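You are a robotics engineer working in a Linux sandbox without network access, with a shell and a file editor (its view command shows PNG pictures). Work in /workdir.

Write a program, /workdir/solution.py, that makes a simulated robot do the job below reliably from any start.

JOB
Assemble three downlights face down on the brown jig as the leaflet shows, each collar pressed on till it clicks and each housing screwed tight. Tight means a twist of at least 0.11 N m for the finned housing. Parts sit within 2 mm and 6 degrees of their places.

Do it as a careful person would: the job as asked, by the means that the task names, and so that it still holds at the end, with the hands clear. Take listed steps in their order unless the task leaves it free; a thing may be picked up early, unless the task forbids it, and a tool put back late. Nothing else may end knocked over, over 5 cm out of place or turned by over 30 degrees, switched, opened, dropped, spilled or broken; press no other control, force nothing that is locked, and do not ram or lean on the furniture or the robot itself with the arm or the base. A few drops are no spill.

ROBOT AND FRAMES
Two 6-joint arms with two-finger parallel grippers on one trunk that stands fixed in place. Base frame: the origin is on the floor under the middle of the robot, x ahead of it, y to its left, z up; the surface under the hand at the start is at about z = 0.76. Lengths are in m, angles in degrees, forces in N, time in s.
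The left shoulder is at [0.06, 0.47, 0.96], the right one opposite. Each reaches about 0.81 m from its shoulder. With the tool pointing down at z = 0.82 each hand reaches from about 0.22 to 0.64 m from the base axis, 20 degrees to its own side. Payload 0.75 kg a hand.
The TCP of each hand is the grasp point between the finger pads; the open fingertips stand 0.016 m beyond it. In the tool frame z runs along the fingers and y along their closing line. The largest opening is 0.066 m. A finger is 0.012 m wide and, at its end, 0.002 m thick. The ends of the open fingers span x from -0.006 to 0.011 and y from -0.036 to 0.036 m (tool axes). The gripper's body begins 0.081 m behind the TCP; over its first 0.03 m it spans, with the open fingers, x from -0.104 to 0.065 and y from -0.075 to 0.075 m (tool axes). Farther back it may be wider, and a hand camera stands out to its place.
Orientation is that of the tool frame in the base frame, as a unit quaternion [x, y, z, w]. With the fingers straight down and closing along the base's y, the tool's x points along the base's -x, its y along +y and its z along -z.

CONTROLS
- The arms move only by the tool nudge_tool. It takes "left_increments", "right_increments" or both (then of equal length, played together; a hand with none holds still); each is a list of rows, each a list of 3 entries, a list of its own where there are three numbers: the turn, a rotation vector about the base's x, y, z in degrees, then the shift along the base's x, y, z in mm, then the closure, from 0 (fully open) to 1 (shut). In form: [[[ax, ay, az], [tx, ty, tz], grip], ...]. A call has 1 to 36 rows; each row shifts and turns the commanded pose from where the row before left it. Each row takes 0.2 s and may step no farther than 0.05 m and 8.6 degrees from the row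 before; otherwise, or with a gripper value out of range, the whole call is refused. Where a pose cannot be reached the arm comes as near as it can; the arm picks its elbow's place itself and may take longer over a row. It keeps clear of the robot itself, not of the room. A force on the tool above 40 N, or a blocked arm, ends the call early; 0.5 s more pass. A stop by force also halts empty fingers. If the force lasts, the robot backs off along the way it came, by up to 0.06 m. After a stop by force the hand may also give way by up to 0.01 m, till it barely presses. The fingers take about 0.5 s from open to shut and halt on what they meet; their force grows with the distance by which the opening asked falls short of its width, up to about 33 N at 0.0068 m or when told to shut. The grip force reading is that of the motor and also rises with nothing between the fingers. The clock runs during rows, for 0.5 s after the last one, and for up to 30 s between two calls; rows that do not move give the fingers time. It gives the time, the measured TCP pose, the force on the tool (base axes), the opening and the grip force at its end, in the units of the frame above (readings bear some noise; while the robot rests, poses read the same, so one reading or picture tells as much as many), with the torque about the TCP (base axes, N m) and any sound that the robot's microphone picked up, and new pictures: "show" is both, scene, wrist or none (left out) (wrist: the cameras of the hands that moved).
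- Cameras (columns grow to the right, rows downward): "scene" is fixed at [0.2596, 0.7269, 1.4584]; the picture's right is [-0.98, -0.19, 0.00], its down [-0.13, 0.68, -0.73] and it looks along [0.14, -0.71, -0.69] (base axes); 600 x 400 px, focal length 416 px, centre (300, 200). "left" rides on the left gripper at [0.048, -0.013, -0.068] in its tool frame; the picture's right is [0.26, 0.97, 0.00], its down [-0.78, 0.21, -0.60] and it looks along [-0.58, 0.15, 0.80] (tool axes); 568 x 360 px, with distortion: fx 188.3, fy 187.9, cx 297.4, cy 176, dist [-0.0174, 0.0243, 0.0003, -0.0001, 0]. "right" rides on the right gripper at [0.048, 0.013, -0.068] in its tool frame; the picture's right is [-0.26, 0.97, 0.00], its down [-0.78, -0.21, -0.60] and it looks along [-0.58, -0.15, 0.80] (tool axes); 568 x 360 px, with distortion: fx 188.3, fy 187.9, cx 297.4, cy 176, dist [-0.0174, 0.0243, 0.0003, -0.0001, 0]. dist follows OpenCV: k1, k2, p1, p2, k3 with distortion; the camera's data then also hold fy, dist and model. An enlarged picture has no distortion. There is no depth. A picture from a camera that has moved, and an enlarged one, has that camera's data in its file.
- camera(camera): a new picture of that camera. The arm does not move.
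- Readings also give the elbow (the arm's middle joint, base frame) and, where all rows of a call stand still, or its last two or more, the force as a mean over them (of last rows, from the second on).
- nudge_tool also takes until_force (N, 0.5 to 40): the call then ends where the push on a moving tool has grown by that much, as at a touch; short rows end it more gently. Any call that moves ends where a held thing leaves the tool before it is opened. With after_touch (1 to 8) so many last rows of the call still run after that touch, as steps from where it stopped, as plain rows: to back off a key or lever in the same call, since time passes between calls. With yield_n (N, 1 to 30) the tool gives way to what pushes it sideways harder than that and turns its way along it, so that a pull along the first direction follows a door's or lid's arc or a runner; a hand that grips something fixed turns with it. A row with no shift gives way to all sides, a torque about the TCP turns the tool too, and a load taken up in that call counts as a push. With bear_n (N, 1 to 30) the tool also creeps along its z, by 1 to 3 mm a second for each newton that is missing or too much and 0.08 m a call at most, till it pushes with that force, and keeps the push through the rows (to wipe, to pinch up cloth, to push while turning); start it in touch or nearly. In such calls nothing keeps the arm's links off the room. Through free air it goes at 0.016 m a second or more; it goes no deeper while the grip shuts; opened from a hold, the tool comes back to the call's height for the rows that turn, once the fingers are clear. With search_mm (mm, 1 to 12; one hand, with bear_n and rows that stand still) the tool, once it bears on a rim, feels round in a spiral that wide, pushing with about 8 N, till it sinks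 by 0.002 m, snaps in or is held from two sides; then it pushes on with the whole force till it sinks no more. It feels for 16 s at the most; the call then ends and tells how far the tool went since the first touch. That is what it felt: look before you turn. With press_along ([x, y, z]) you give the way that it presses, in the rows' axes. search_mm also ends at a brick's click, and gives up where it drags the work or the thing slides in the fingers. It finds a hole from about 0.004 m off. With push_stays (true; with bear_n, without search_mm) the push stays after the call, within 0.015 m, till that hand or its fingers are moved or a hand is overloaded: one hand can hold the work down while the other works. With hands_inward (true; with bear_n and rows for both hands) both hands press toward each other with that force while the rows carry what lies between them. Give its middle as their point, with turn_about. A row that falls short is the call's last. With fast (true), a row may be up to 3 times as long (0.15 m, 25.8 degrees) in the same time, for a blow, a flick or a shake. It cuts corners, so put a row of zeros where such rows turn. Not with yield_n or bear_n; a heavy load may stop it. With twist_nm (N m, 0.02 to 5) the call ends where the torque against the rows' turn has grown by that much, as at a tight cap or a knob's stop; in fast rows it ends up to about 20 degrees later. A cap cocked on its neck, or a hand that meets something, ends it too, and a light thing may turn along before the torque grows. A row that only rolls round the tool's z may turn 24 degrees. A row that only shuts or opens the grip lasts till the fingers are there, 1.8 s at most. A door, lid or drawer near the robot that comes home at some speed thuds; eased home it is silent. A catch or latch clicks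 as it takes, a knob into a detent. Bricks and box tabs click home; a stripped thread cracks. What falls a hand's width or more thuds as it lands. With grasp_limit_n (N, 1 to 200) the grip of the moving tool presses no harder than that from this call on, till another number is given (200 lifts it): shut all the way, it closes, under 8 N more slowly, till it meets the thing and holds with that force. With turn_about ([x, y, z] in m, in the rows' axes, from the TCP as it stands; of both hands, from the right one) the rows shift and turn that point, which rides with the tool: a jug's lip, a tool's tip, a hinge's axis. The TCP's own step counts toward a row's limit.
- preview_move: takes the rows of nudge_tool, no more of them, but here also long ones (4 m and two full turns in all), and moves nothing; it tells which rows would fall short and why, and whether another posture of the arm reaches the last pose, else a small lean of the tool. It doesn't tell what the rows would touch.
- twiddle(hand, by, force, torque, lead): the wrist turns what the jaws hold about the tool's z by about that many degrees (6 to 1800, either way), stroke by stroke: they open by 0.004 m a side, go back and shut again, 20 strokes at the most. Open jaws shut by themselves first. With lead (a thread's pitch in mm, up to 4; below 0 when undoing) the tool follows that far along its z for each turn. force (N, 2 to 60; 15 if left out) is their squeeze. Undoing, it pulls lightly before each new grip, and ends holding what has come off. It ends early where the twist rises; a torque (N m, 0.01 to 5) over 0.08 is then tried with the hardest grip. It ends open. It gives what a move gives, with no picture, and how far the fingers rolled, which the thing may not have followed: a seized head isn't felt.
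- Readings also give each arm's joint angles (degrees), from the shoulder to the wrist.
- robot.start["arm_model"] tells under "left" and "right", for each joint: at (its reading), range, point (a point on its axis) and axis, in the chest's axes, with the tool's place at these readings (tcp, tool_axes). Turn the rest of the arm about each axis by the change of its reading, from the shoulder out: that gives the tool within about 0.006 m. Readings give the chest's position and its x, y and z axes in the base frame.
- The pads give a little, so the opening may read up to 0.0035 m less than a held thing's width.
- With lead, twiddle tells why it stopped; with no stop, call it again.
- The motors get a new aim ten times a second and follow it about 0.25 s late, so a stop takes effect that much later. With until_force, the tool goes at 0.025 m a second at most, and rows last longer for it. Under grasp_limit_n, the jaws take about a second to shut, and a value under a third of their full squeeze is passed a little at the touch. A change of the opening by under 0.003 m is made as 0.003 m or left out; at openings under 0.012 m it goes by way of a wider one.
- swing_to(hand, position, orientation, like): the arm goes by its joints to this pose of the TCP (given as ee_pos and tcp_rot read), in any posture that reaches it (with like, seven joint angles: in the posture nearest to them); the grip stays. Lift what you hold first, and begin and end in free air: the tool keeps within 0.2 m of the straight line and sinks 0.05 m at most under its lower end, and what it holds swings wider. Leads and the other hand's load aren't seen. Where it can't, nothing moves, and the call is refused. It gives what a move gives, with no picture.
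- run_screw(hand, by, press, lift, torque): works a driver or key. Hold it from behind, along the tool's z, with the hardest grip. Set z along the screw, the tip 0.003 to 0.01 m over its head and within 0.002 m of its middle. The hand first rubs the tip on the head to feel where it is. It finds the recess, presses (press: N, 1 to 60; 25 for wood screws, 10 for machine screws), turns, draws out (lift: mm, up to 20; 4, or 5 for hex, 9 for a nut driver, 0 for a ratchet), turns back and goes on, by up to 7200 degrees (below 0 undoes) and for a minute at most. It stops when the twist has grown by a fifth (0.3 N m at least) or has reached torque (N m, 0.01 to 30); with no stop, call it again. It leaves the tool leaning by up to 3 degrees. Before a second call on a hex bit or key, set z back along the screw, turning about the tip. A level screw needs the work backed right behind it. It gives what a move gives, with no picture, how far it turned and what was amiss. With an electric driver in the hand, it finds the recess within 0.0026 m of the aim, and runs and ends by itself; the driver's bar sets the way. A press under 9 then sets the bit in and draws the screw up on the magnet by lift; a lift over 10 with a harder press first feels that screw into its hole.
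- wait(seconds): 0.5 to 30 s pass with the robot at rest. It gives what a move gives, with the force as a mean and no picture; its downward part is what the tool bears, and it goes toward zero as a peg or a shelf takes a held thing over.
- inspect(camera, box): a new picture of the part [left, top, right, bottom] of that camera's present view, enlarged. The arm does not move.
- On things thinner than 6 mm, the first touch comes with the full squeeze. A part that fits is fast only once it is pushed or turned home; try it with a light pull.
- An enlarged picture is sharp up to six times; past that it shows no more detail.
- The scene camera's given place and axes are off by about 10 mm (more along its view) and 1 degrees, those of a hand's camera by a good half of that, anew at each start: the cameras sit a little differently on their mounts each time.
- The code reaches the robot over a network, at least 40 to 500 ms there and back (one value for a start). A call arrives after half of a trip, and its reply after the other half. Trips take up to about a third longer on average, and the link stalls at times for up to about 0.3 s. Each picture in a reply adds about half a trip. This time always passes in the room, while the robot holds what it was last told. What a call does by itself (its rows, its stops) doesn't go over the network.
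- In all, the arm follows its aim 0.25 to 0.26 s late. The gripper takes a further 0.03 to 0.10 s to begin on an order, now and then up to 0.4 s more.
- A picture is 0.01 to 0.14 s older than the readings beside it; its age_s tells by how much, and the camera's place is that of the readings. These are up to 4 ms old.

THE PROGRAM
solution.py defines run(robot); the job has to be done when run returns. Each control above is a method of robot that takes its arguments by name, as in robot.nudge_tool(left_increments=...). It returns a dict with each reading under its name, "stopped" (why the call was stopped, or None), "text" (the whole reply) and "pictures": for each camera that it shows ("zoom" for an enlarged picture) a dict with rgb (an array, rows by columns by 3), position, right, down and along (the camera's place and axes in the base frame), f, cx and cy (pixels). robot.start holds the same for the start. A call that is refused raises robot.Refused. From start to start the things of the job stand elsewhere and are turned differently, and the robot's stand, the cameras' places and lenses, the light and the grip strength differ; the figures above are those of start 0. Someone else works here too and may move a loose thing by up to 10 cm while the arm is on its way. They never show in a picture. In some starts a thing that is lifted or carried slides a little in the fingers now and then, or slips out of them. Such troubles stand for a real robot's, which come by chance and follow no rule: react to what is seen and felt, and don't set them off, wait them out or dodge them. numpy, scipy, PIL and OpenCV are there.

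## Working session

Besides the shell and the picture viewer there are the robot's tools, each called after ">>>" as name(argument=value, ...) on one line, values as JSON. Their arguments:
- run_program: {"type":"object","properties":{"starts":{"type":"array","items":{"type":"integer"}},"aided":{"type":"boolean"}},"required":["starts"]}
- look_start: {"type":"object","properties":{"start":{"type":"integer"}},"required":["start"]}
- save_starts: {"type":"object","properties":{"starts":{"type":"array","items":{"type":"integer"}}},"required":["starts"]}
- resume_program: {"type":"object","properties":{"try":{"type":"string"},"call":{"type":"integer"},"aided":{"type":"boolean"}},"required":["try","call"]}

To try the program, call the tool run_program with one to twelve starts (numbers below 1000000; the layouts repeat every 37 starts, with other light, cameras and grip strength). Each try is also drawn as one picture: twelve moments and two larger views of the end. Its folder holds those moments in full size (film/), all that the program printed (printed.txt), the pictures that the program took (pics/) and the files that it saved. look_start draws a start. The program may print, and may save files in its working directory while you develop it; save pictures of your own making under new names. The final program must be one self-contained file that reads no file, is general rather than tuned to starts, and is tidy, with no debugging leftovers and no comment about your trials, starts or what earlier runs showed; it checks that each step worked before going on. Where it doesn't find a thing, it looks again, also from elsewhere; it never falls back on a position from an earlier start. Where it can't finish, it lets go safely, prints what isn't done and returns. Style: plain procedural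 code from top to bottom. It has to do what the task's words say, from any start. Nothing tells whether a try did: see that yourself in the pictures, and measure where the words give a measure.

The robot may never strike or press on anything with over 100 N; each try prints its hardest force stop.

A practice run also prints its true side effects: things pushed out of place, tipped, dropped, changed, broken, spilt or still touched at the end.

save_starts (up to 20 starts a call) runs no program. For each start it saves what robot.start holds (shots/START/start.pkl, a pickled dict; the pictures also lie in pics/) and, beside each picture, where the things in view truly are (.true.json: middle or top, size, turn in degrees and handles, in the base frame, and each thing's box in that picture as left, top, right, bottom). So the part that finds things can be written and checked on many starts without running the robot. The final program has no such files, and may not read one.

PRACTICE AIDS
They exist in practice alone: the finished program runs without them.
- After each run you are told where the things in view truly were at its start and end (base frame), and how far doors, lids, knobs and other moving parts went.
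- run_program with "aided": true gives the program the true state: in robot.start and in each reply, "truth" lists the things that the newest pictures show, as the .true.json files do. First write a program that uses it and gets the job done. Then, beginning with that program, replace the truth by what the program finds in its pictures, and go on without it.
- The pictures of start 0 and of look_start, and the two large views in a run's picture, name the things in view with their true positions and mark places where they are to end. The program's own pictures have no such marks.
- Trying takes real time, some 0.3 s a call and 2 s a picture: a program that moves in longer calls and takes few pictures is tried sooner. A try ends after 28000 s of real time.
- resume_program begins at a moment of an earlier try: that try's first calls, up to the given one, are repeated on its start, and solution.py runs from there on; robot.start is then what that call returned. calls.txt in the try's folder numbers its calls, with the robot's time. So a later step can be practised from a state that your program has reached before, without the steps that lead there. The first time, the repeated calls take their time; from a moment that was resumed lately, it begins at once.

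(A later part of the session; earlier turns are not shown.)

```bash
cd /workdir && cat src/d_arm.py src/e_calibration.py
```

```text
# ---------------------------------------------------------------- moving the arms

OPEN = 0.066
SAG = np.array([0.0, 2.3, 1.27, 3.1, 2.0, 0.0]) * DEG  # per metre of a joint's lever
PLAY = np.array([0.12, 0.33, 0.33, 0.16, 0.18, 0.15]) * DEG


def stated_camera(picture):
    """The pose that a picture states for its camera."""
    axes = np.transpose([picture['right'], picture['down'], picture['along']])
    return frame(picture['position'], Rotation.from_matrix(axes).as_matrix())


def new_arm(start, name):
    """What is known of an arm: its model, its errors and its latest state."""
    shoulder = np.round(np.add(start['arm_model'][name]['point'][1], start['chest position']), 3)
    arm = {'name': name, 'side': 1 if name == 'left' else -1, 'shoulder': shoulder, 'offsets': np.zeros(6),
           'base': np.zeros(3), 'opening': OPEN, 'load': None, 'parked': False}
    note(arm, start)
    arm['aim'] = tool_pose(arm)
    arm['mount'] = arm['stated mount'] = inverse(tool_pose(arm)) @ stated_camera(start['pictures'][name])
    return arm


def note(arm, reply):
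    """Takes in a reply's readings; the joint angles are sharpened with the finer pose reading."""
    name, flip = arm['name'], -arm['side']
    a = reply[name + '_joint angles']
    q = np.array([flip * a[0], a[1] + ELBOW_BEND, a[3] - ELBOW_BEND, flip * a[4], a[5], flip * a[6]]) * DEG
    pose, jacobian = forward(arm['shoulder'], q)
    read = frame(reply[name + '_ee_pos'], Rotation.from_quat(reply[name + '_tcp_rot']).as_matrix())
    trust = np.repeat([1e4, 1.2e3], 3)
    slopes = jacobian * trust[:, None]
    misfit = difference(read, pose) * trust
    arm['q'] = q + np.linalg.solve(slopes.T @ slopes + 1.6e3 ** 2 * np.eye(6), slopes.T @ misfit)
    arm['width'] = reply[name + '_width']


def tool_pose(arm, q=None):
    """Where the tool truly is at these joint readings (the present ones if left out)."""
    return shifted(forward(arm['shoulder'], (arm['q'] if q is None else q) + arm['offsets'])[0], arm['base'])


def joints_for(arm, pose):
    """The joint readings at which the tool truly has this pose."""
    return backward(arm['shoulder'] + arm['base'], pose) - arm['offsets']


def command_for(arm, q, way=0):
    """The pose to command so that the joints get to q against their weight and, going this way, their friction."""
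    sag = SAG * forward(arm['shoulder'], q)[1][2]
    play = PLAY + [0, 0.4 * abs(sag[1]), 0, 0, 0, 0]
    return forward(arm['shoulder'], q + sag + way * play)[0]


def play(robot, arm, commands, **options):
    """Plays commanded poses, as a rule one to a row, and returns the last reply."""
    rows = []
    for command in commands:
        step = difference(command, arm['aim'])
        pieces = 1 + int(max(np.linalg.norm(step[:3]) / 0.049, np.linalg.norm(step[3:]) / (8.5 * DEG)))
        shift, turn = np.round(step[:3] / MM / pieces, 1), np.round(step[3:] / DEG / pieces, 2)
        arm['aim'] = frame(arm['aim'][:3, 3] + pieces * shift * MM,
                           cv2.Rodrigues(pieces * turn * DEG)[0] @ arm['aim'][:3, :3])
        rows += [[turn.tolist(), shift.tolist(), float(1 - arm['opening'] / OPEN)]] * pieces
    for first in range(0, len(rows), 36):
        reply = robot.nudge_tool(**{arm['name'] + '_increments': rows[first:first + 36]}, **options)
        note(arm, reply)
        if reply['stopped']:
            print('   STOPPED', reply['stopped'])  #dev
            break
    return reply


def relax(robot, arm):
    """Commands the arm to stay where it is without pushing; later rows build on this command."""
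    command = command_for(arm, arm['q'])
    try:
        note(arm, robot.swing_to(hand=arm['name'], position=command[:3, 3].tolist(),
                                 orientation=Rotation.from_matrix(command[:3, :3]).as_quat().tolist()))
        arm['aim'] = command
    except robot.Refused:
        print('   REFUSED relax')  #dev
        play(robot, arm, [command])


def drive(robot, arm, commands, **options):
    """Plays commanded poses; where the robot has changed the command itself, it is set anew."""
    reply = play(robot, arm, commands, **options)
    if reply['stopped'] or 'bear_n' in options:
        arm['aim'] = forward(arm['shoulder'], arm['q'])[0]
        relax(robot, arm)
    return reply


def set_fingers(robot, arm, opening):
    arm['opening'] = float(np.clip(opening, 0, OPEN))
    drive(robot, arm, [arm['aim']])


def follow(robot, arm, poses, **options):
    """Takes the tool through true poses, one to a row, with the joints' sag and friction made up for."""
    commands, way, before = [], np.zeros(6), arm['q']
    for pose in poses:
        q = joints_for(arm, pose)
        way, before = np.clip(way + (q - before) / (0.1 * DEG), -1, 1), q
        commands.append(command_for(arm, q, way))
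    arm['parked'] = False
    before = arm['q']  #dev
    reply = drive(robot, arm, commands + commands[-1:], **options)
    LOG.append(('follow', arm['name'], np.array([before] + [joints_for(arm, p) for p in poses]), way, arm['q'], bool(reply['stopped']), arm['load'] and arm['load']['kind'], __import__('sys')._getframe(2).f_code.co_name, __import__('sys')._getframe(2).f_lineno))  #dev
    return reply


def bearing(arm, point):
    """Heading from the arm's shoulder to a point."""
    return np.arctan2(point[1] - arm['shoulder'][1], point[0] - arm['shoulder'][0])


def between(arm, start, end, shares):
    """Poses on the way from start to end: the wrist goes straight, and the hand turns evenly against the arm."""
    first, last = (pose[:3, 3] - HAND * pose[:3, 2] for pose in (start, end))
    axes = about_z(-bearing(arm, first)) @ start[:3, :3]
    turn = Rotation.from_matrix(axes.T @ about_z(-bearing(arm, last)) @ end[:3, :3]).as_rotvec()
    poses = []
    for share in shares:
        wrist = first + (last - first) * share
        hand = about_z(bearing(arm, wrist)) @ axes @ cv2.Rodrigues(turn * share)[0]
        poses.append(frame(wrist + HAND * hand[:, 2], hand))
    return poses


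def ramp(arm, start, end, pace):
    """Poses from start to end, easing in and out, at most pace apart."""
    poses = between(arm, start, end, np.linspace(0, 1, 5))
    steps = np.array([difference(b, a) for a, b in zip(poses, poses[1:])])
    length = 4 * max(np.linalg.norm(steps[:, :3], axis=1).max() / pace,
                     np.linalg.norm(steps[:, 3:], axis=1).max() / (7.5 * DEG))
    speeds = np.r_[0.4, np.ones(int(length)), 0.6, 0.2]
    return between(arm, start, end, np.cumsum(speeds) / speeds.sum())


def move(robot, arm, *poses, pace=0.04, **options):
    """Takes the tool to one true pose after the other."""
    legs = zip((tool_pose(arm), *poses), poses)
    return follow(robot, arm, [pose for start, end in legs for pose in ramp(arm, start, end, pace)], **options)


def descend(robot, arm, pose):
    """Lowers the tool to a pose; where it misses, it comes down anew and aims off by its miss."""
    goal = pose
    move(robot, arm, goal, pace=0.006)
    for _ in range(4):
        miss = (pose - tool_pose(arm))[:3, 3]
        if np.linalg.norm(miss) < 2 * MM:
            break
        print('   miss', miss / MM)  #dev
        goal = shifted(goal, 0.6 * np.clip(miss, -3 * MM, 3 * MM))
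        move(robot, arm, within_reach(arm, shifted(goal, 0.008 * UP)), pace=0.005)
        move(robot, arm, goal, pace=0.005)


def pointing(tip, heading, lean):
    """The tool pose that has the fingertips' middle at tip."""
    axes = leaning(heading, lean)
    return frame(tip - axes @ [0.003, 0, FINGERTIP], axes)


def strain(arm, pose):
    """A cost for coming near the ends of the joints' ranges or a straight elbow; infinite beyond them."""
    q = joints_for(arm, pose) / DEG
    if not (q[1] < 80.8 and 15 < q[2] < 158 and abs(q[3]) < 115 and 9 < q[4] < 118 and abs(q[5]) < 160):
        return np.inf
    return np.sum(np.maximum([(q[1] - 76) / 2, (42 - q[2]) / 8, (q[2] - 135) / 12, (35 - q[4]) / 10], 0) ** 2)


def within_reach(arm, pose):
    """The pose, drawn toward the shoulder as far as the arm needs it."""
    inward = about_z(bearing(arm, pose[:3, 3] - HAND * pose[:3, 2])) @ [-0.002, 0, 0]
    while joints_for(arm, pose)[2] < 16 * DEG:
        pose = shifted(pose, inward)
    return pose


def go_high(robot, arm, pose):
    """Takes the empty hand to a pose high above the table, lifting it first if it is low."""
    here = tool_pose(arm)
    lift = [within_reach(arm, shifted(here, (0.89 - here[2, 3]) * UP))] if here[2, 3] < 0.88 else []
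    move(robot, arm, *lift, within_reach(arm, pose))


def park(robot, arm):
    """Takes the hand to the front of its own shoulder, out of the other's way."""
    if not arm['parked']:
        go_high(robot, arm, pointing(arm['shoulder'] + [0.27, 0, 0.02], 0, 0))
        arm['parked'] = True


# ---------------------------------------------------------------- looking

WHOLE = (0, 0, 568, 360)


def look(robot, arm, box):
    """A picture of the hand's camera with its true pose and with the fingers masked out."""
    picture = robot.inspect(camera=arm['name'], box=[int(edge) for edge in box])['pictures']['zoom']
    q = backward(arm['shoulder'], stated_camera(picture) @ inverse(arm['stated mount']))
    LOG.append(('look', arm['name'], q, arm['q']))  #dev
    rgb = np.asarray(picture['rgb'])
    view = {'rgb': rgb, 'f': picture['f'], 'centre': np.array([picture['cx'], picture['cy']]), 'q': q,
            'image': smooth(rgb, 0.8), 'directions': edge_directions(smooth(rgb, 1.4), 0.1)}
    return place_view(view, arm)


def place_view(view, arm):
    """Gives a view the poses that the arm's calibration implies, and its mask."""
    view['tool'] = tool_pose(arm, view['q'])
    view['camera'] = view['tool'] @ arm['mount']
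    view['free'] = np.pad(np.ones(np.subtract(view['rgb'].shape[:2], 4), np.uint8), 2)
    for side in (-1, 1):
        pixels = project(view, apply(view['tool'], finger_corners(arm['width'], side)))[0]
        hull = cv2.convexHull(np.clip(pixels, -2e4, 2e4).astype(np.int32))
        cv2.fillConvexPoly(view['free'], hull, 0)
        cv2.polylines(view['free'], [hull], True, 0, int(3 + view['f'] / 70))
    return view


def look_at(robot, arm, points):
    """An enlarged picture that holds all of these world points."""
    whole = {'camera': tool_pose(arm) @ arm['mount'], 'f': 188.0, 'centre': np.array([297.0, 176.0])}
    pixels = np.clip(project(whole, points)[0], 0, [568, 360])
    low, high = pixels.min(0), pixels.max(0)
    half = np.array([284, 180]) * np.clip(((high - low + 8) / [568, 360]).max(), 0.25, 1)
    middle = np.clip((low + high) / 2, half, [568, 360] - half)
    return look(robot, arm, np.r_[middle - half, middle + half])


def on_plane(view, pixels, height):
    """The world points at this height that the pixels show."""
    rays = np.c_[(pixels - view['centre']) / view['f'], np.ones(len(pixels))] @ view['camera'][:3, :3].T
    return view['camera'][:3, 3] + rays * ((height - view['camera'][2, 3]) / np.minimum(rays[:, 2:], -1e-3))


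# ---------------------------------------------------------------- finding the jig and calibrating on it

CALIBRATION_VIEWS = (  # station (1 is the one nearest to the arm), heading from the radial, lean, tip height
    (0.6, 0, 12, 0.92), (1, -45, 8, 0.87), (1, 50, 8, 0.87), (0.7, 35, 28, 0.86), (0.7, -40, 28, 0.86),
    (0, 0, 32, 0.86), (1, 0, -5, 0.86), (0, -20, 20, 0.87), (0, 25, 22, 0.87))
CALIBRATION_BOX = (127, 0, 467, 215)


def fit_fingers(view):
    """The gripper's pose as this view has it, from the outline of the open fingers."""
    dark = cv2.GaussianBlur(np.clip(view['rgb'].max(2), 45, 85).astype(np.float32), (0, 0), view['f'] / 160)
    dark = np.dstack([dark / 12] * 3)
    bare = {**view, 'free': np.pad(np.ones(np.subtract(dark.shape[:2], 4), np.uint8), 2)}
    rough = {**bare, 'image': dark, 'directions': edge_directions(dark, 0.1)}
    shape = finger_shape(OPEN)
    shifts = shift_grid(13, 13, 1, 13) @ view['camera'][:3, :3].T
    start = shifted(view['tool'], shifts[match(rough, shape, view['tool'], shifts)[0].argmax()])
    slack = np.repeat([20 * MM, 3 * DEG], 3)
    start = refine(rough, shape, view['tool'], slack, (12, 7, 4), start=start)['pose']
    return refine(bare, shape, view['tool'], slack, (2.5, 1.5), start=start)


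def brown_patch(view, middle, margin):
    """The pixels of the largest brown patch that lies within margin of a jig with this middle."""
    red, green, blue = np.moveaxis(cv2.GaussianBlur(view['rgb'], (0, 0), 1).astype(np.float32), 2, 0)
    brown = (red > 1.25 * green + 3) & (red > 1.4 * blue) & (red > 40)
    places = on_plane(view, np.argwhere(brown)[:, ::-1], TABLE + JIG_TOP * MM)
    brown[brown] = (np.abs(places - middle)[:, :2] < np.array([-JIG_NEAR, JIG_END]) * MM + margin).all(1)
    count, labels, stats, _ = cv2.connectedComponentsWithStats(brown.astype(np.uint8))
    if count < 2 or stats[1:, cv2.CC_STAT_AREA].max() < 800:
        return None
    return np.argwhere(labels == 1 + stats[1:, cv2.CC_STAT_AREA].argmax())[:, ::-1]


def fit_jig(view, guess, margin):
    """The jig's pose as this view has it, given that it lies within margin of the guess."""
    board = brown_patch(view, guess[:3, 3], margin)
    if board is None:
        return {'share': 0.0}
    filled = np.zeros(view['rgb'].shape, np.float32)
    cv2.fillConvexPoly(filled, cv2.convexHull(board.astype(np.int32)), (3, 3, 3))
    rough = {**view, 'image': cv2.GaussianBlur(filled, (0, 0), 1.5)}
    slack = np.array([margin, margin, 0.01, 2 * DEG, 2 * DEG, 4 * DEG])
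    outline = jig_shape(apply(inverse(guess), view['camera'][:3, 3]), outline=True)
    fits = []
    for start in (guess, refine(rough, outline, guess, slack, (100, 60, 40, 25, 15, 8))['pose']):
        shape = jig_shape(apply(inverse(start), view['camera'][:3, 3]))
        fits += [refine(view, shape, guess, 4 * slack, reaches, start=start)
                 for reaches in ((12, 8, 5, 3, 2, 1.5), (5, 3, 2, 1.5))]
    return max(fits, key=lambda fit: fit['share'])


def sighting(view, fit, is_jig):
    """A fit with what is needed to compare it with a model of the arm."""
    wobble = np.diag(np.repeat([0.3 * MM, 0.08 * DEG] if is_jig else [0.3 * MM, 0.5 * DEG], 3))
    wobble[:3, 3:] = np.cross(wobble[3:, 3:], fit['pose'][:3, 3] - view['tool'][:3, 3]).T
    weight = np.linalg.inv(np.linalg.cholesky(fit['spread'] + wobble @ wobble.T))
    return {'q': view['q'], 'camera': view['camera'], 'pose': fit['pose'], 'weight': weight, 'is_jig': is_jig}


def solve_errors(arm, sightings, jig):
    """Finds the joint offsets, base shift and camera mount that explain the sightings; returns the misfit."""
    stated = arm['stated mount']
    slack = np.r_[np.array([3, 0.7, 0.7, 2.5, 2.5, 2.5]) * DEG, 0.03, 0.03, 0.01, np.repeat([6 * MM, 0.7 * DEG], 3)]

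    def misfit(scaled):
        x = scaled * slack
        arm['offsets'], arm['base'] = x[:6], x[6:9]
        arm['mount'] = frame(stated[:3, 3] + x[9:12], cv2.Rodrigues(x[12:])[0] @ stated[:3, :3])
        errors = []
        for seen in sightings:
            in_tool = inverse(tool_pose(arm, seen['q'])) @ jig if seen['is_jig'] else np.eye(4)
            error = seen['weight'] @ difference(seen['camera'] @ inverse(arm['mount']) @ in_tool, seen['pose'])
            errors.append(error / (1 + error @ error / 25) ** 0.25)
        return np.r_[np.ravel(errors), scaled]

    errors = misfit(least_squares(misfit, np.zeros(15), max_nfev=8).x)[:-15].reshape(-1, 6)
    return np.sqrt(np.mean(errors[[seen['is_jig'] for seen in sightings]] ** 2, axis=1))


def sight_jig(arm, view, guess, margin, sightings):
    """Adds what a view shows of the fingers and the jig to the sightings; tells whether the jig was there."""
    fingers = fit_fingers(view)
    if fingers['share'] > 0.8:
        sightings.append(sighting(view, fingers, False))
        arm['mount'] = inverse(fingers['pose']) @ view['camera']
    board = fit_jig(place_view(view, arm), guess, margin)
    if board['share'] > 0.65:
        sightings.append(sighting(view, board, True))
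    return board['share'] > 0.65


def calibrate(robot, arm, jig):
    """Finds the jig (unless it is known) and, on it, the arm's errors. Returns the jig's pose or None."""
    sightings = []
    middle = np.array([0.48, 0.0, TABLE]) if jig is None else jig[:3, 3]
    for back, aside in ((0.13, 0), (0.11, 0), (0.16, 0), (0.08, 0.15), (0.12, 0), (0.12, -0.15), (0.12, 0)):
        heading = bearing(arm, middle) / 3
        tip = middle + about_z(heading) @ [-back, aside, 0.21]
        move(robot, arm, within_reach(arm, pointing(tip, heading, 14 * DEG)))
        view = look(robot, arm, WHOLE)
        board = brown_patch(view, middle, [0.1, 0.25])
        if board is None:
            continue
        places = on_plane(view, board, TABLE + JIG_TOP * MM)
        seen = np.r_[np.percentile(places[:, :2], [1, 99], axis=0).mean(0), TABLE]
        centred, middle = np.linalg.norm(seen - middle) < 0.06, seen if jig is None else middle
        if (centred or jig is not None) and sight_jig(arm, view, frame(middle), 0.06, sightings):
            break
    else:
        return None
    if jig is None:
        jig = frame([*sightings[-1]['pose'][:2, 3], TABLE])
    solve_errors(arm, sightings, jig)
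    for station, turn, lean, height in CALIBRATION_VIEWS:
        tip = np.r_[jig[:2, 3] + [0, station * arm['side'] * PITCH * MM], height]
        move(robot, arm, within_reach(arm, pointing(tip, bearing(arm, tip) + turn * DEG, lean * DEG)))
        sight_jig(arm, look(robot, arm, CALIBRATION_BOX), jig, 0.04, sightings)
        misfits = solve_errors(arm, sightings, jig)
    print(arm['name'], len(sightings), misfits.round(1), arm['offsets'] / DEG, arm['base'] / MM, difference(arm['mount'], arm['stated mount']) / np.repeat([MM, DEG], 3))  #dev
    return jig if (misfits < 2).sum() >= 5 else None
```

```bash
cd /workdir && cat src/f_survey.py src/g_plan.py
```

```text
# ---------------------------------------------------------------- finding the parts and the leaflet

SURVEY_BOX = (117, 0, 477, 228)
# A kind's edges may also be found on the kinds before it, so those are told first. With the least score.
LEAST_SCORES = {'ring': 0.57, 'housing': 0.42, 'bowl': 0.74, 'collar': 0.68, 'led': 0.76, 'lens': 0.76}


def station_pose(world, station):
    return shifted(world['jig'], [0, station * PITCH * MM, 0])


def grounded(world, places):
    """The places at the height of the table or, where it lies under them, of the jig."""
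    x, y, _ = (places - world['jig'][:3, 3]).T / MM
    on_jig = (x > JIG_NEAR) & (x < JIG_FAR) & (np.abs(y) < JIG_END)
    return np.c_[places[:, :2], TABLE + on_jig * JIG_TOP * MM]


def take_arm(robot, world, side):
    """The arm of this side, with the other one out of its way."""
    park(robot, world['arms'][-side])
    return world['arms'][side]


def viewpoint(arm, place, turn):
    """A pose high above the table from which the camera has this place in the middle of its picture."""
    heading = bearing(arm, place) / 2 + turn
    for lean in np.arange(0, 36, 5) * DEG:
        back = 0.27 * np.tan(lean + 0.2) - 0.05 - 0.06 * np.sin(lean)
        pose = pointing(place + about_z(heading) @ [-back, 0, 0.19], heading, lean)
        if np.isfinite(strain(arm, pose)):
            break
    return pose


def look_over(robot, world, places, turn=0.0):
    """Views of these places on the table, each by the arm of its side."""
    views = []
    for x, y in places:
        arm = take_arm(robot, world, 1 if y > 0 else -1)
        if arm['opening'] < OPEN:
            set_fingers(robot, arm, OPEN)
        go_high(robot, arm, viewpoint(arm, np.array([np.clip(x, 0.26, 0.68), y, TABLE]), turn))
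        views.append(look(robot, arm, SURVEY_BOX))
    return views


def table_grid(world, shift=0.0):
    """Places whose views cover the table, in a serpentine."""
    rows = world['jig'][1, 3] + (np.arange(-2.5, 3) + shift) * 0.18
    return [(x, y) for k, y in enumerate(rows) for x in (0.28, 0.41, 0.54, 0.67)[::1 if k % 2 else -1]]


def candidates(world, view, kind):
    """Scores and places of whatever in a view might be a part of this kind."""
    eye, shape = view['camera'][:3, 3], SHAPES[kind]
    tiles = grounded(world, eye + shift_grid(320, 320, 40))
    tiles = tiles[(np.abs(tiles[:, 0] - 0.49) < 0.31) & (np.linalg.norm(tiles - eye, axis=1) < 0.44)]
    busy = cv2.blur((np.linalg.norm(view['directions'], axis=2) > 0.7) * view['free'].astype(np.float32), (41, 41))
    shifts, found = shift_grid(20, 20, 2), []
    for tile in tiles[sample(busy, project(view, tiles + shape['top'] * UP)[0]) > 0.03]:
        scores = match(view, shape, frame(tile), shifts)[0]
        if scores.max() > 0.75 * LEAST_SCORES[kind]:
            found.append((scores.max(), tile + shifts[scores.argmax()]))
    return found


def assess(views, kind, place):
    """How well the views bear out a part of this kind near a place: score, weight of the views, and place."""
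    shape, shifts = SHAPES[kind], shift_grid(4, 4, 1)
    scores, weights, places = [0.0], [0.02], [place]
    for view in views:
        distance = np.linalg.norm(view['camera'][:3, 3] - place)
        top = project(view, place[None] + shape['top'] * UP)[0]
        if distance < 0.46 and sample(view['free'], top)[0]:
            agreement, seen = match(view, shape, frame(place), shifts)
            best = agreement.argmax()
            scores.append(agreement[best])
            weights.append(seen[best] ** 4 * (0.3 / distance) ** 3)
            places.append(place + shifts[best])
    return np.average(scores, 0, weights), sum(weights), np.average(places, 0, weights)


def turned_to_ears(views, pose, step, doubt):
    """A ring's pose, which may be so many mm off, turned in steps to where the views show its ears."""
    ears, shifts = make_shape(EARS), shift_grid(doubt, doubt, 1)
    views = [view for view in views if np.linalg.norm((view['camera'] - pose)[:3, 3]) < 0.42]
    poses = [pose @ frame(turn=spin * UP) for spin in np.arange(-np.pi / 2, np.pi / 2, step)]
    return max(poses, key=lambda pose: sum(np.prod(match(view, ears, pose, shifts), 0).max() for view in views))


def is_vacant(world, kind, place):
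    """Whether a part of this kind could lie here, given the stations and the parts that are known."""
    taken = [(station_pose(world, k), 0.03) for k in (-1, 0, 1)]
    taken += [(part['pose'], SHAPES[part['kind']]['radius']) for part in world['parts'] if part['pose'] is not None]
    return all(np.linalg.norm(pose[:2, 3] - place[:2]) > radius + SHAPES[kind]['radius'] - 0.008
               for pose, radius in taken)


def find_parts(world, views):
    """Forgets the loose parts that the views show to be gone, and finds places for the missing ones."""
    for part in world['parts']:
        if part['pose'] is not None and part['station'] is None:
            score, weight, _ = assess(views, part['kind'], part['pose'][:3, 3])
            if weight > 0.6 and score < LEAST_SCORES[part['kind']] - 0.15:
                part['pose'] = None
    for kind, least in LEAST_SCORES.items():
        missing = [part for part in world['parts'] if part['kind'] == kind and part['pose'] is None]
        if not missing:
            continue
        places = []
        for _, place in sorted((one for view in views for one in candidates(world, view, kind)), key=lambda c: -c[0]):
            if is_vacant(world, kind, place) and all(np.linalg.norm(place - other) > 0.005 for other in places):
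                places.append(place)
        for score, _, place in sorted((assess(views, kind, place) for place in places), key=lambda a: -a[0]):
            if missing and score > least and is_vacant(world, kind, place):
                pose = frame(place)
                missing.pop()['pose'] = turned_to_ears(views, pose, 3 * DEG, 3) if kind == 'ring' else pose
                print('found', kind, round(score, 2), place)  #dev


def find_leaflet(world, views):
    """The pose of the middle of the leaflet's foot."""
    shifts, best = shift_grid(60, 260, 3), (-1, None)
    views = [view for view in views if view['camera'][0, 3] > 0.3]
    for yaw in np.arange(-6, 7, 2) * DEG:
        guess = frame(world['jig'][:3, 3] + [0.16, 0.1, 0], yaw * UP)
        agreement, seen = np.stack([match(view, LEAFLET_SHAPE, guess, shifts) for view in views], 1)
        scores = (agreement * (0.2 + 0.8 * seen)).sum(0) / (seen.sum(0) + 0.5)
        if scores.max() > best[0]:
            best = scores.max(), shifted(guess, shifts[scores.argmax()])
    print('leaflet', round(best[0], 2), best[1][:3, 3] - world['jig'][:3, 3])  #dev
    return best[1]


def seat_pose(world, kind, station):
    """Where a part belongs at a station, with a ring's ears along the jig."""
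    return station_pose(world, station) @ frame(PARTS[kind]['seat'] * MM * UP, np.pi / 2 * UP)


def stacked(world, station):
    """The shapes and poses of the parts at a station, by their kinds."""
    return {part['kind']: (SHAPES[part['kind']], part['pose']) for part in world['parts'] if part['station'] == station}


def search(robot, world, part):
    """Looks for a missing part around where it was last seen, then over the whole table from other sides."""
    x, y = part['last seen'][:2]
    nearby = [(x, y), (x + 0.09, y + 0.08), (x - 0.09, y + 0.08), (x - 0.09, y - 0.08), (x + 0.09, y - 0.08)]
    for places, turn in ((nearby, 0), (table_grid(world, 0.3), 20), (table_grid(world, -0.3), -20)):
        find_parts(world, look_over(robot, world, places, turn * DEG))
        for station in (-1, 0, 1):
            seat = seat_pose(world, part['kind'], station)
            if (part['pose'] is None and part['guesses'] < 2 and part['kind'] not in stacked(world, station)
                    and np.linalg.norm(seat[:2, 3] - (x, y)) < 0.04):
                part['pose'], part['guesses'] = seat, part['guesses'] + 1
        if part['pose'] is not None:
            return True
    return False


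# ---------------------------------------------------------------- keeping clear and choosing grips

HEADINGS = np.arange(-180, 180, 10) * DEG
LEANS = np.array([0, 8, 15, 21, 27, 32, 36, 40, 43, 46, 50, 54]) * DEG
HARD, BLOCKED = 14, 100  # costs of a grip that is better avoided, and of one that touches something
PAD_EDGE = 7.8 * MM


def box_points(xs, ys, zs):
    return np.stack(np.meshgrid(xs, ys, zs), -1).reshape(-1, 3) * MM


BODY = np.vstack([box_points(np.linspace(-107, 68, 7), np.linspace(-78, 78, 7), [-78]),
                  box_points([27, 48], np.linspace(-38, 38, 5), [-58]),
                  box_points([62], np.linspace(-38, 38, 5), [-68]),
                  box_points([-107, 68], [-78, 0, 78], [-125]), box_points([-55, 55], [-55, 55], [-170, -220])])


def finger_points(opening):
    """Points along the edges of both fingers, in the tool frame."""
    shares = np.array([0, 0.08, 0.17, 0.28, 0.4, 0.55, 0.75, 1, 1.3])[:, None, None]
    corners = [finger_corners(opening, side) for side in (-1, 1)]
    return np.vstack([(block[:4] + shares * (block[4:] - block[:4])).reshape(-1, 3) for block in corners])


def posts(world, apart_from=None):
    """Upright cylinders (x, y, top, radius) for the parts, pins and bosses, without those around a given axis."""
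    pins = [(x, y, PIN_TOP, 3.5) for x, y in PINS] + [(0, 0, BOSS[1], BOSS[0] + 1)]
    things = [(station_pose(world, k), pins) for k in (-1, 0, 1)]
    for part in world['parts']:
        if part['pose'] is not None:
            shape = SHAPES[part['kind']]
            things.append((part['pose'], [(0, 0, 3, 35.5), (0, 0, 13, 24.7), (-38.5, 0, 11, 6.5), (38.5, 0, 11, 6.5)]
                           if part['kind'] == 'ring' else [(0, 0, shape['top'] / MM, shape['radius'] / MM)]))
    rows = np.vstack([np.c_[apply(pose, np.array(own)[:, :3] * MM), np.array(own)[:, 3] * MM] for pose, own in things])
    return rows if apart_from is None else rows[np.linalg.norm(rows[:, :2] - apart_from[:2], axis=1) > 0.005]


def gaps(world, cylinders, points):
    """The least distance of the points from each of the cylinders, from the jig's board and from the leaflet."""
    aside = np.linalg.norm(points[:, None, :2] - cylinders[:, :2], axis=2) - cylinders[:, 3]
    x, y, z = (points - world['jig'][:3, 3]).T / MM
    board = np.max([JIG_NEAR - x, x - JIG_FAR, np.abs(y) - JIG_END, z - JIG_TOP], 0).min() * MM
    x, y, z = apply(inverse(world['leaflet']), points).T / MM
    sheet = np.max([z * np.cos(LEAFLET_SLOPE) - x * np.sin(LEAFLET_SLOPE), np.abs(y) - LEAFLET_HALF, z - LEAFLET_TOP], 0)
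    return np.r_[np.maximum(aside, points[:, 2:] - cylinders[:, 2]).min(0), board, (sheet.min() - 4) * MM]


def grip_opening(kind):
    return min(OPEN, (PARTS[kind]['width'] + 11) * MM)


def grip_pose(kind, place, heading, lean):
    """The tool pose that holds a part of this kind standing at place."""
    axes, pad = leaning(heading, lean), (3 + 6 * np.sin(lean)) * MM
    height = PARTS[kind]['hold'] * MM + (PAD_EDGE - pad) * np.sin(lean)
    return frame(place + height * UP - axes @ [pad, 0, FINGERTIP], axes)


def grip_costs(world, arm, kind, place, care=1.0):
    """For each heading and lean, how awkward it is to hold a part at this place; infinite beyond reach.

    The more care the work there takes, the more a lean counts. So does a side from which it was hard to see.
    """
    costs = np.full((len(HEADINGS), len(LEANS)), np.inf)
    cylinders = posts(world, apart_from=place)
    cylinders = cylinders[np.linalg.norm(cylinders[:, :2] - place[:2], axis=1) < 0.22]
    hand = np.vstack([BODY, finger_points(grip_opening(kind))])
    poor = [unit(eye - spot) for seen, spot, eye in world['poor views']
            if seen == kind and np.linalg.norm((spot - place)[:2]) < 0.02]
    for (row, column), _ in np.ndenumerate(costs):
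        turn, lean = wrap(HEADINGS[row] - bearing(arm, place)), LEANS[column]
        if abs(turn) > 88 * DEG:
            continue
        pose = grip_pose(kind, place, HEADINGS[row], lean)
        cost = strain(arm, pose)
        if np.isfinite(cost):
            points = apply(pose, hand)
            room = np.r_[gaps(world, cylinders, points), points[:len(BODY), 2].min() - TABLE] / MM
            crowding = (np.clip(9 - room, 0, 12) / 3) ** 2 + HARD * (room < 1) + BLOCKED * (room < -1.5)
            side = unit((pose @ arm['mount'])[:3, 3] - place)
            cost += crowding.sum() + sum(7 * np.exp(-(np.linalg.norm(side - other) / 0.3) ** 2) for other in poor)
            costs[row, column] = cost + care * (lean / (18 * DEG)) ** 2 + (turn / (70 * DEG)) ** 2
    return costs


def best_grip(costs):
    """The cheapest heading and lean."""
    row, column = np.unravel_index(costs.argmin(), costs.shape)
    return HEADINGS[row], LEANS[column]


def best_carry(arm, taking, leaving, turn=None):
    """The cheapest way for an arm to take and leave a part at one lean, given both places' grip costs.

    A ring has to be turned by a given angle on the way, give or take half a turn.
    """
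    total = taking[:, None] + leaving[None]
    if turn is not None:
        total = total + np.where(np.abs(wrap(HEADINGS[None] - HEADINGS[:, None] - turn, np.pi)) < 5.1 * DEG, 0, np.inf)[..., None]
    first, last, column = np.unravel_index(total.argmin(), total.shape)
    return {'cost': total.min(), 'arm': arm, 'heading': HEADINGS[first], 'end heading': HEADINGS[last],
            'lean': LEANS[column]}


def resting_places(world, kind, origin):
    """Some roomy places on the near half of the table for a part that is taken from origin."""
    near = world['jig'][0, 3] - 0.21
    places = np.array([(x, y, TABLE) for x in np.arange(near, 0.47, 0.015) for y in np.arange(-0.2, 0.21, 0.015)])
    cylinders = posts(world, apart_from=origin)
    cylinders[:, 2] = np.inf
    room = np.array([gaps(world, cylinders, place[None]).min() for place in places])
    merit = np.minimum(room, 0.09) - 0.15 * np.abs(places[:, 1]) - 0.15 * places[:, 0]
    chosen = []
    for k in np.argsort(-merit):
        if (room[k] > SHAPES[kind]['radius'] + 0.016 and len(chosen) < 7
                and all(np.linalg.norm(places[k] - other) > 0.05 for other in chosen + [origin])):
            chosen.append(places[k])
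    return chosen


def plan_carry(world, part, station=None):
    """The next carry for a part: to a station, or to a place on the table from where it can go on.

    Without a station it is only to be set aside.
    """
    kind, arms = part['kind'], list(world['arms'].values())
    taking = [grip_costs(world, arm, kind, part['pose'][:3, 3]) for arm in arms]
    carries, detour = [{'cost': np.inf}], 4 + 2 * part['carries']
    if station is not None:
        seat = seat_pose(world, kind, station)
        seating = [grip_costs(world, arm, kind, seat[:3, 3], care=2) for arm in arms]
        turn = heading_of(seat) - heading_of(part['pose']) if kind == 'ring' else None
        carries = [{**best_carry(*way, turn), 'place': None} for way in zip(arms, taking, seating)]
        if min(carry['cost'] for carry in carries) < np.min(taking) + np.min(seating) + detour:
            return min(carries, key=lambda carry: carry['cost'])
    for place in resting_places(world, kind, part['pose'][:3, 3]):
        resting = [grip_costs(world, arm, kind, place, care=0.5) for arm in arms]
        onward = 0 if station is None else min(best_carry(*way)['cost'] for way in zip(arms, resting, seating))
        for arm, take, leave in zip(arms, taking, resting):
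            carry = best_carry(arm, take, leave)
            carries.append({**carry, 'cost': carry['cost'] + onward + detour, 'place': place})
    return min(carries, key=lambda carry: carry['cost'])


def loose_parts(world):
    return [part for part in world['parts'] if part['station'] is None and part['pose'] is not None]


def awkwardness(world, part):
    """The cost of the best grip on a part where it lies."""
    return min(grip_costs(world, arm, part['kind'], part['pose'][:3, 3]).min() for arm in world['arms'].values())


def worst_neighbour(world, part):
    """The loose part, if there is one, that makes it hard to grip this one."""
    worst, best = None, awkwardness(world, part) - 4
    for other in loose_parts(world) if best + 4 > HARD else []:
        if other is not part and np.linalg.norm(other['pose'][:3, 3] - part['pose'][:3, 3]) < 0.2:
            cost = awkwardness({**world, 'parts': [one for one in world['parts'] if one is not other]}, part)
            if cost < best and awkwardness(world, other) < BLOCKED:
                worst, best = other, cost
    return worst


def travel(robot, world, arm, goal):
    """Lifts the hand and what it holds just clear of the things on its way, crosses over, and lowers it to goal."""
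    here, cylinders = tool_pose(arm), posts(world)
    hand = np.vstack([BODY, finger_points(max(arm['opening'], arm['width']))])
    if arm['load']:
        reach = 46 if arm['load']['kind'] == 'ring' else SHAPES[arm['load']['kind']]['radius'] / MM
        rim = np.vstack([circle(reach, 0, count=16)[0], circle(reach / 2, 0, count=6)[0]])
        hand = np.vstack([hand, apply(arm['held'], rim)])
    for level in TABLE + np.arange(0.025 if arm['load'] else 0.095, 0.24, 0.01):
        ends = [within_reach(arm, shifted(pose, max(0.0, level - pose[2, 3]) * UP)) for pose in (here, goal)]
        way = [apply(pose, hand) for pose in ramp(arm, *ends, 0.015)]
        if all(min(gaps(world, cylinders, points).min(), points[:, 2].min() - TABLE) > 0.012 for points in way):
            break
    reply = move(robot, arm, *ends, pace=0.03 if arm['load'] else 0.045)
    return reply if reply['stopped'] or ends[1][2, 3] < goal[2, 3] + 0.002 else move(robot, arm, goal, pace=0.015)
```

```bash
cd /workdir && cat src/h_handle.py
```

```text
# ---------------------------------------------------------------- taking parts and setting them down

LYING = np.array([3 * MM, 3 * MM, 1.5 * MM, 0.6 * DEG, 0.6 * DEG, 4 * DEG])
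FIXED = np.array([1.8 * MM, 1.8 * MM, 1.5 * MM, 0.5 * DEG, 0.5 * DEG, 2 * DEG])
HELD = np.array([1.5 * MM, 1.5 * MM, 1.5 * MM, 2 * DEG, 2 * DEG, 3 * DEG])
LOOSE = np.array([5 * MM, 5 * MM, 5 * MM, 10 * DEG, 10 * DEG, 10 * DEG])


def outline(kind, pose, margin):
    """Points around a part, this many mm clear of it."""
    radius = max(SHAPES[kind]['radius'], np.abs(SHAPES[kind]['points'][:, :2]).max()) / MM + margin
    return apply(pose, np.vstack([circle(radius, z, count=12)[0] for z in (0, SHAPES[kind]['top'] / MM)]))


def station_outline(world, station):
    return outline('ring', seat_pose(world, 'ring', station), 3)


def attitudes(kind, pose, most):
    """The pose tipped about its grip in all directions by up to so much, and a housing also turned by part of a fin."""
    grip = frame(PARTS[kind]['hold'] * MM * UP) if kind in PARTS else np.eye(4)
    tilts = [tilt for tilt in shift_grid(most / DEG, most / DEG, 8) / MM * DEG if np.linalg.norm(tilt) <= most]
    spins = np.arange(-11.25, 11, 2.25 if len(tilts) == 1 else 5.625) * DEG if kind == 'housing' else [0]
    return [pose @ grip @ frame(turn=tilt) @ frame(turn=spin * UP) @ inverse(grip) for tilt in tilts for spin in spins]


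def locate(view, kind, guess, slack, others=()):
    """Searches a view for a part in the neighbourhood of a guess, and fits its pose."""
    shape, camera, reach = SHAPES[kind], view['camera'], 3 * slack[0] / MM
    pixel = np.linalg.norm(guess[:3, 3] - camera[:3, 3]) / view['f'] / MM
    blur = max(1.4, reach / pixel / 22)
    rough = {**view, 'directions': edge_directions(smooth(view['rgb'], blur), 0.14 / blur)}
    layers = np.array([shift_grid(reach, reach, 1.4 * blur * pixel) + [0, 0, depth * reach * MM]
                       for depth in (-0.6, -0.3, 0, 0.3, 0.6)]) @ camera[:3, :3].T
    doubt, starts = 0.01 * ((layers / slack[:3]) ** 2).sum(2), []
    for pose in attitudes(kind, guess, 2.5 * slack[3]):
        scores = match(rough, shape, pose, layers.reshape(-1, 3), others)[0].reshape(doubt.shape) - doubt
        starts += [(row.max(), pose, shifts[row.argmax()]) for row, shifts in zip(scores, layers)]
    fits = [refine(view, shape, pose, slack, (3 * blur, 2 * blur, 4, 2.5, 1.5), others, shifted(pose, shift))
            for _, pose, shift in sorted(starts, key=lambda start: -start[0])[:6]]
    fit = max(fits, key=lambda fit: fit['share'] - 0.01 * np.sum(((fit['pose'] - guess)[:3, 3] / slack[:3]) ** 2))
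    LOG.append(('locate', TAG[0], kind, view, guess, slack, [p for _, p in others], fit))  #dev
    print('    ', TAG[0], 'LOOSE' * (slack is LOOSE), kind, round(fit['share'], 2), difference(fit['pose'], guess) / np.repeat([MM, DEG], 3))  #dev
    return fit


def sight(world, view, kind, guess, slack):
    """Fits a part's pose in a view, and tells whether it is found and whether it is clear to see.

    A part that isn't plainly where it should be is sought more widely. A poor view is noted, to be avoided.
    """
    fit, plain = locate(view, kind, guess, slack), PARTS[kind]['plain']
    if fit['share'] < plain:
        wide = locate(view, kind, guess, LOOSE)
        fit = wide if wide['share'] > max(fit['share'] + 0.06, plain - 0.1) else fit
    fit['found'], fit['clear'] = fit['share'] > plain - 0.22, fit['share'] > plain - 0.1
    if fit['found'] and kind == 'ring':
        fit['pose'] = turned_to_ears([view], fit['pose'], 0.5 * DEG, 0)
    if not fit['clear']:
        print('   POOR view', kind, round(fit['share'], 2))  #dev
        world['poor views'].append((kind, guess[:3, 3], view['camera'][:3, 3]))
    return fit


def lose(part):
    part['last seen'], part['pose'] = part['pose'][:3, 3], None


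def clearance(kind):
    """The shift that takes the open fingers from around a part to well above it."""
    return (SHAPES[kind]['top'] + (14 - PARTS[kind]['hold']) * MM) * UP


def rise_clear(robot, arm, kind):
    move(robot, arm, within_reach(arm, shifted(tool_pose(arm), clearance(kind))), pace=0.012)


def let_go(robot, arm):
    """Takes the push off what is held, opens the fingers and lifts them clear."""
    part = arm['load']
    relax(robot, arm)
    part['pose'], arm['load'] = levelled(tool_pose(arm) @ arm['held']), None
    set_fingers(robot, arm, grip_opening(part['kind']) - 2 * MM)
    rise_clear(robot, arm, part['kind'])


def is_gripped(arm, kind):
    return abs(arm['width'] / MM - PARTS[kind]['width']) < 3


def fetch(robot, world, part, carry):
    """Looks closely at a part and grips it, if it still is where the carry was planned from; tells whether it did."""
    arm, kind, planned = carry['arm'], part['kind'], part['pose']
    hold = PARTS[kind]['hold'] * MM * UP

    def above(height):
        place = apply(part['pose'], hold) - hold + height * UP
        return grip_pose(kind, place, carry['heading'], carry['lean'])

    over = SHAPES[kind]['top'] - hold[2]
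    arm['opening'] = grip_opening(kind)
    travel(robot, world, arm, above(over + 0.025))
    for last in (False, True):
        TAG[0] = 'fetch'  #dev
        fit = sight(world, look_at(robot, arm, outline(kind, part['pose'], 12)), kind, part['pose'], LYING)
        if not fit['found']:
            lose(part)
            return False
        part['pose'], change = fit['pose'], difference(fit['pose'], planned)
        if np.linalg.norm(change[:2]) > 0.007 or (kind == 'ring' and abs(change[5]) > 7 * DEG):
            return False
        if not last:
            move(robot, arm, within_reach(arm, above(over + 0.006)), pace=0.006)
    descend(robot, arm, above(0))
    set_fingers(robot, arm, (PARTS[kind]['width'] - 10) * MM)
    print('   width', arm['width'], difference(tool_pose(arm), above(0)) / np.repeat([MM, DEG], 3))  #dev
    arm['load'], arm['held'] = part, inverse(tool_pose(arm)) @ part['pose']
    gripped = is_gripped(arm, kind)
    if gripped:
        arm['held'] = shifted(arm['held'], [0, -apply(arm['held'], hold)[1], 0])
    else:
        let_go(robot, arm)
    lose(part)
    return gripped


def still_held(arm):
    """Whether the part is still in the fingers; if it isn't, it is marked as missing around the hand."""
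    part = arm['load']
    if part and not is_gripped(arm, part['kind']):
        part['last seen'], part['guesses'], arm['load'] = tool_pose(arm)[:3, 3], 0, None
        print('The part is LOST', part['kind'], arm['width'], part['last seen'], CLOCK())  #dev
    return arm['load'] is not None


def sight_held(robot, world, arm, also=np.zeros((0, 3))):
    """Looks how the part sits in the fingers, and returns the view, which also holds the given points."""
    kind, guess = arm['load']['kind'], tool_pose(arm) @ arm['held']
    view = look_at(robot, arm, np.vstack([outline(kind, guess, 6), also]))
    TAG[0] = 'held'  #dev
    fit = sight(world, view, kind, guess, HELD)
    if fit['found']:
        arm['held'] = inverse(view['tool']) @ fit['pose']
    return view


def facing(arm, place, heading):
    """The pose of the held part that stands level at place while the tool has this heading."""
    closing = inverse(arm['held'])[:2, 1]
    return frame(place, (heading + np.pi / 2 - np.arctan2(closing[1], closing[0])) * UP)


def holding(arm, pose, height=0.0):
    """The tool pose that holds the part this high above a pose."""
    return shifted(pose @ inverse(arm['held']), height * UP)


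def set_down(robot, world, carry):
    """Puts the held part on the table."""
    arm, part = carry['arm'], carry['arm']['load']

    def above(height):
        return holding(arm, facing(arm, carry['place'], carry['end heading']), height)

    travel(robot, world, arm, above(0.014))
    if still_held(arm):
        sight_held(robot, world, arm)
        move(robot, arm, above(0.006), above(-0.002), pace=0.003)
    if still_held(arm) and (tool_pose(arm) @ arm['held'])[2, 3] > TABLE + 0.002:
        move(robot, arm, above(-0.006), pace=0.002)
    if still_held(arm):
        print('   set down', (tool_pose(arm) @ arm['held'])[:3, 3] / MM - carry['place'] / MM)  #dev
        let_go(robot, arm)
        part['pose'][2, 3] = TABLE


def put_away(robot, world, arm):
    """Puts the held part on the roomy place that suits its present grip best."""
    kind = arm['load']['kind']
    column = np.abs(LEANS - np.arccos(np.clip(-arm['held'][2, 2], -1, 1))).argmin()
    places = resting_places(world, kind, tool_pose(arm)[:3, 3])
    costs = np.array([grip_costs(world, arm, kind, place)[:, column] for place in places])
    place, row = np.unravel_index(costs.argmin(), costs.shape)
    set_down(robot, world, {'arm': arm, 'place': places[place], 'end heading': HEADINGS[row]})


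def find_seat(world, view, kind, station, pose):
    """Where a view puts the seat of a part that now has this pose, going by the jig or by the ring on it."""
    others = {**stacked(world, station), kind: (SHAPES[kind], pose)}
    base, nominal = ('jig', station_pose(world, station)) if kind == 'ring' else ('ring', others.pop('ring')[1])
    TAG[0] = 'base'  #dev
    fit = locate(view, base, nominal, FIXED, list(others.values()))
    return shifted(seat_pose(world, kind, station), (fit['pose'] - nominal)[:3, 3] * (fit['share'] > 0.35))


def sight_seat(robot, world, arm, station, heading):
    """Looks at the held part and at the station; returns the seated pose for a tool of about this heading."""
    kind = arm['load']['kind']
    view = sight_held(robot, world, arm, station_outline(world, station))
    return turned_for(arm, find_seat(world, view, kind, station, view['tool'] @ arm['held']), heading)


def turned_for(arm, seat, heading):
    """A seat, turned as far as the held part allows to suit a tool of this heading."""
    free = facing(arm, seat[:3, 3], heading)
    if arm['load']['kind'] != 'ring':
        return free
    return free @ frame(turn=wrap(heading_of(seat) - heading_of(free), np.pi) * UP)


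def standing_off(kind, pose, seat):
    """How high the highest point of a part's foot stands above its seat."""
    return pose[2, 3] - seat[2, 3] + SHAPES[kind]['radius'] * np.linalg.norm(pose[:2, 2])


def insert(robot, world, carry, station):
    """Brings the held part onto its seat at a station; tells whether it got there."""
    arm, heading = carry['arm'], carry['end heading']
    kind = arm['load']['kind']
    free, correction = PARTS[kind]['free'] * MM, np.zeros(3)
    seat = turned_for(arm, seat_pose(world, kind, station), heading)
    travel(robot, world, arm, holding(arm, seat, 0.05 if kind == 'housing' else free + 0.016))
    if still_held(arm):
        move(robot, arm, holding(arm, sight_seat(robot, world, arm, station, heading), free + 0.005), pace=0.005)
    for _ in range(5):
        if not still_held(arm):
            break
        goal = shifted(sight_seat(robot, world, arm, station, heading), correction)
        print('   aim', (tool_pose(arm) @ arm['held'] - goal)[:3, 3] / MM)  #dev
        move(robot, arm, holding(arm, goal, free), holding(arm, goal, -0.002), pace=0.002)
        if not still_held(arm):
            break
        seat = sight_seat(robot, world, arm, station, heading)
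        pose = tool_pose(arm) @ arm['held']
        miss = (seat - pose)[:3, 3]
        print('   down', -miss / MM, 'off', round(standing_off(kind, pose, seat) / MM, 1), TRUTH(seat))  #dev
        if standing_off(kind, pose, seat) < 1.8 * MM:
            return True
        correction += 0.5 * np.clip(miss, -3 * MM, 3 * MM) * [1, 1, np.linalg.norm(miss[:2]) < MM]
        move(robot, arm, shifted(tool_pose(arm), max(free + 0.006 + miss[2], 0.005) * UP), pace=0.005)
    return False


def sight_placed(robot, world, arm, part, station):
    """Looks at a part that stands free at a station, if need be from other sides, till it is clear to see.

    Returns its pose, or None, and its seat as the best view has it.
    """
    kind, fits = part['kind'], []
    over = part['pose'][:3, 3] + clearance(kind)
    for again in (False, True, True, True):
        if again:
            travel(robot, world, arm, grip_pose(kind, over, *best_grip(grip_costs(world, arm, kind, over, care=0.4))))
        view = look_at(robot, arm, np.vstack([outline(kind, part['pose'], 8), station_outline(world, station)]))
        seat = find_seat(world, view, kind, station, part['pose'])
        TAG[0] = 'after'  #dev
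        guess = shifted(part['pose'], (seat - seat_pose(world, kind, station))[:3, 3])
        fits.append({**sight(world, view, kind, guess, HELD), 'seat': seat})
        if fits[-1]['clear']:
            break
    fit = max(fits, key=lambda fit: fit['share'])
    if fit['found']: print('   after', (fit['pose'] - fit['seat'])[:3, 3] / MM, 'off', round(standing_off(kind, fit['pose'], fit['seat']) / MM, 1), TRUTH(seat))  #dev
    return fit['pose'] if fit['found'] else None, fit['seat']


def is_seated(robot, world, arm, part, station):
    """Looks whether a part that was let go at a station sits on its seat, and notes where it is."""
    kind = part['kind']
    part['pose'] = frame(seat_pose(world, kind, station)[:3, 3], part['pose'][:3, :3])
    pose, seat = sight_placed(robot, world, arm, part, station)
    if pose is None:
        lose(part)
        return False
    part['pose'] = pose
    aligned = kind != 'ring' or abs(wrap(heading_of(pose) - heading_of(seat), np.pi)) < 5 * DEG
    return aligned and np.linalg.norm((pose - seat)[:2, 3]) < 2 * MM and standing_off(kind, pose, seat) < 1.6 * MM


def press_home(robot, world, part):
    """Presses a collar down with a fingertip on either side of its nub; tells whether it clicked."""
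    place = part['pose'][:3, 3]
    costs = {side: grip_costs(world, arm, 'led', place + COLLAR_SHOULDER * UP) for side, arm in world['arms'].items()}
    side = min(costs, key=lambda side: costs[side].min())
    heading, lean = best_grip(costs[side])
    arm, axes = take_arm(robot, world, side), leaning(heading, lean)
    touch = axes @ [PAD_EDGE if lean else 0.003, 0, FINGERTIP]
    for force in (20, 24, 28):
        travel(robot, world, arm, frame(place + (COLLAR_SHOULDER + 0.025) * UP - touch, axes))
        set_fingers(robot, arm, grip_opening('collar'))
        view = look_at(robot, arm, np.vstack([outline('collar', part['pose'], 5), station_outline(world, part['station'])]))
        top = find_seat(world, view, 'collar', part['station'], part['pose'])[:3, 3] + COLLAR_SHOULDER * UP
        arm['opening'] = 0.023
        move(robot, arm, frame(top + 0.008 * UP - touch, axes), pace=0.005)
        move(robot, arm, frame(top - 0.002 * UP - touch, axes), pace=0.003)
        print('   touch', (tool_pose(arm)[:3, 3] + touch - top) / MM, arm['name'], lean / DEG)  #dev
        reply = drive(robot, arm, [arm['aim']] * 10, bear_n=force, press_along=[0, 0, -1])
        print('   press', force, (tool_pose(arm)[:3, 3] + touch - top) / MM, reply[arm['name'] + '_contact_force'])  #dev
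        move(robot, arm, shifted(tool_pose(arm), 0.022 * UP), pace=0.008)
        if 'snap' in reply['text'] or 'click' in reply['text']:
            return True
    return False


def plan_strokes(world, part):
    """The arm, lean and headings from first to last that turn a housing farthest without strain."""
    best = {'merit': -np.inf}
    for arm in world['arms'].values():
        costs = grip_costs(world, arm, 'housing', part['pose'][:3, 3])
        for column, lean in enumerate(LEANS):
            for first in range(len(HEADINGS)):
                for count in range(3, 13):
                    merit = 14 * np.log(count) - costs[first - np.arange(count + 1), column].max()
                    if merit > best['merit']:
                        best = {'merit': merit, 'arm': arm, 'lean': lean, 'first': HEADINGS[first], 'stroke': count * 10 * DEG}
    return best


def turn_housing(robot, world, plan, part, most):
    """Turns a housing stroke by stroke, clockwise by at most this angle or back by a negative one.

    Returns how far it went, and whether it stopped there against the twist in two strokes running.
    """
    arm, way = plan['arm'], np.sign(most)
    first = plan['first'] if way > 0 else plan['first'] - plan['stroke']

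    def arc(start, end, step):
        shares = np.linspace(0, 1, 2 + int(abs(end - start) / step))[1:]
        return [grip_pose('housing', place, start + (end - start) * share, plan['lean']) for share in shares]

    arm['opening'] = OPEN
    travel(robot, world, arm, shifted(grip_pose('housing', part['pose'][:3, 3], first, plan['lean']), 0.035 * UP))
    view = look_at(robot, arm, outline('housing', part['pose'], 8))
    place = locate(view, 'housing', part['pose'], LYING)['pose'][:3, 3]
    height, total, stops = place[2], 0.0, 0
    move(robot, arm, grip_pose('housing', place, first, plan['lean']), pace=0.008)
    while stops < 2 and abs(total) < abs(most):
        set_fingers(robot, arm, 0.04)
        before = tool_pose(arm)
        reply = follow(robot, arm, arc(first, first - way * plan['stroke'], 5 * DEG), twist_nm=TWIST[way])
        turn = -difference(tool_pose(arm), before)[5]
        print('   stroke', round(turn / DEG), round(total / DEG), arm['width'], reply[arm['name'] + '_ft_torque'], reply[arm['name'] + '_contact_force'], TRUTH(part['pose']))  #dev
        total, stops = total + turn, stops + 1 if reply['stopped'] else 0
        place[2] = height - np.clip(total / (2 * np.pi) * THREAD, -SCREW_TRAVEL, SCREW_TRAVEL)
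        relax(robot, arm)
        set_fingers(robot, arm, OPEN)
        follow(robot, arm, arc(first - turn, first, 7 * DEG))
    rise_clear(robot, arm, 'housing')
    part['pose'] = levelled(frame(place, part['pose'][:3, :3]))
    return total, stops == 2


def screw_tight(robot, world, part):
    """Screws a housing down till it is tight, and tells whether it is. One that binds on the way is undone."""
    plan = plan_strokes(world, part)
    print('   strokes', plan['arm']['name'], plan['lean'] / DEG, plan['first'] / DEG, plan['stroke'] / DEG)  #dev
    take_arm(robot, world, plan['arm']['side'])
    turned_by, tight = turn_housing(robot, world, plan, part, 1500 * DEG)
    pose, seat = sight_placed(robot, world, plan['arm'], part, part['station'])
    print('   tight', tight, round(turned_by / DEG))  #dev
    if tight and pose is not None and pose[2, 3] < seat[2, 3] - SCREW_TRAVEL + 1.5 * MM:
        return True
    turn_housing(robot, world, plan, part, -abs(turned_by) - 90 * DEG)
    return False
```

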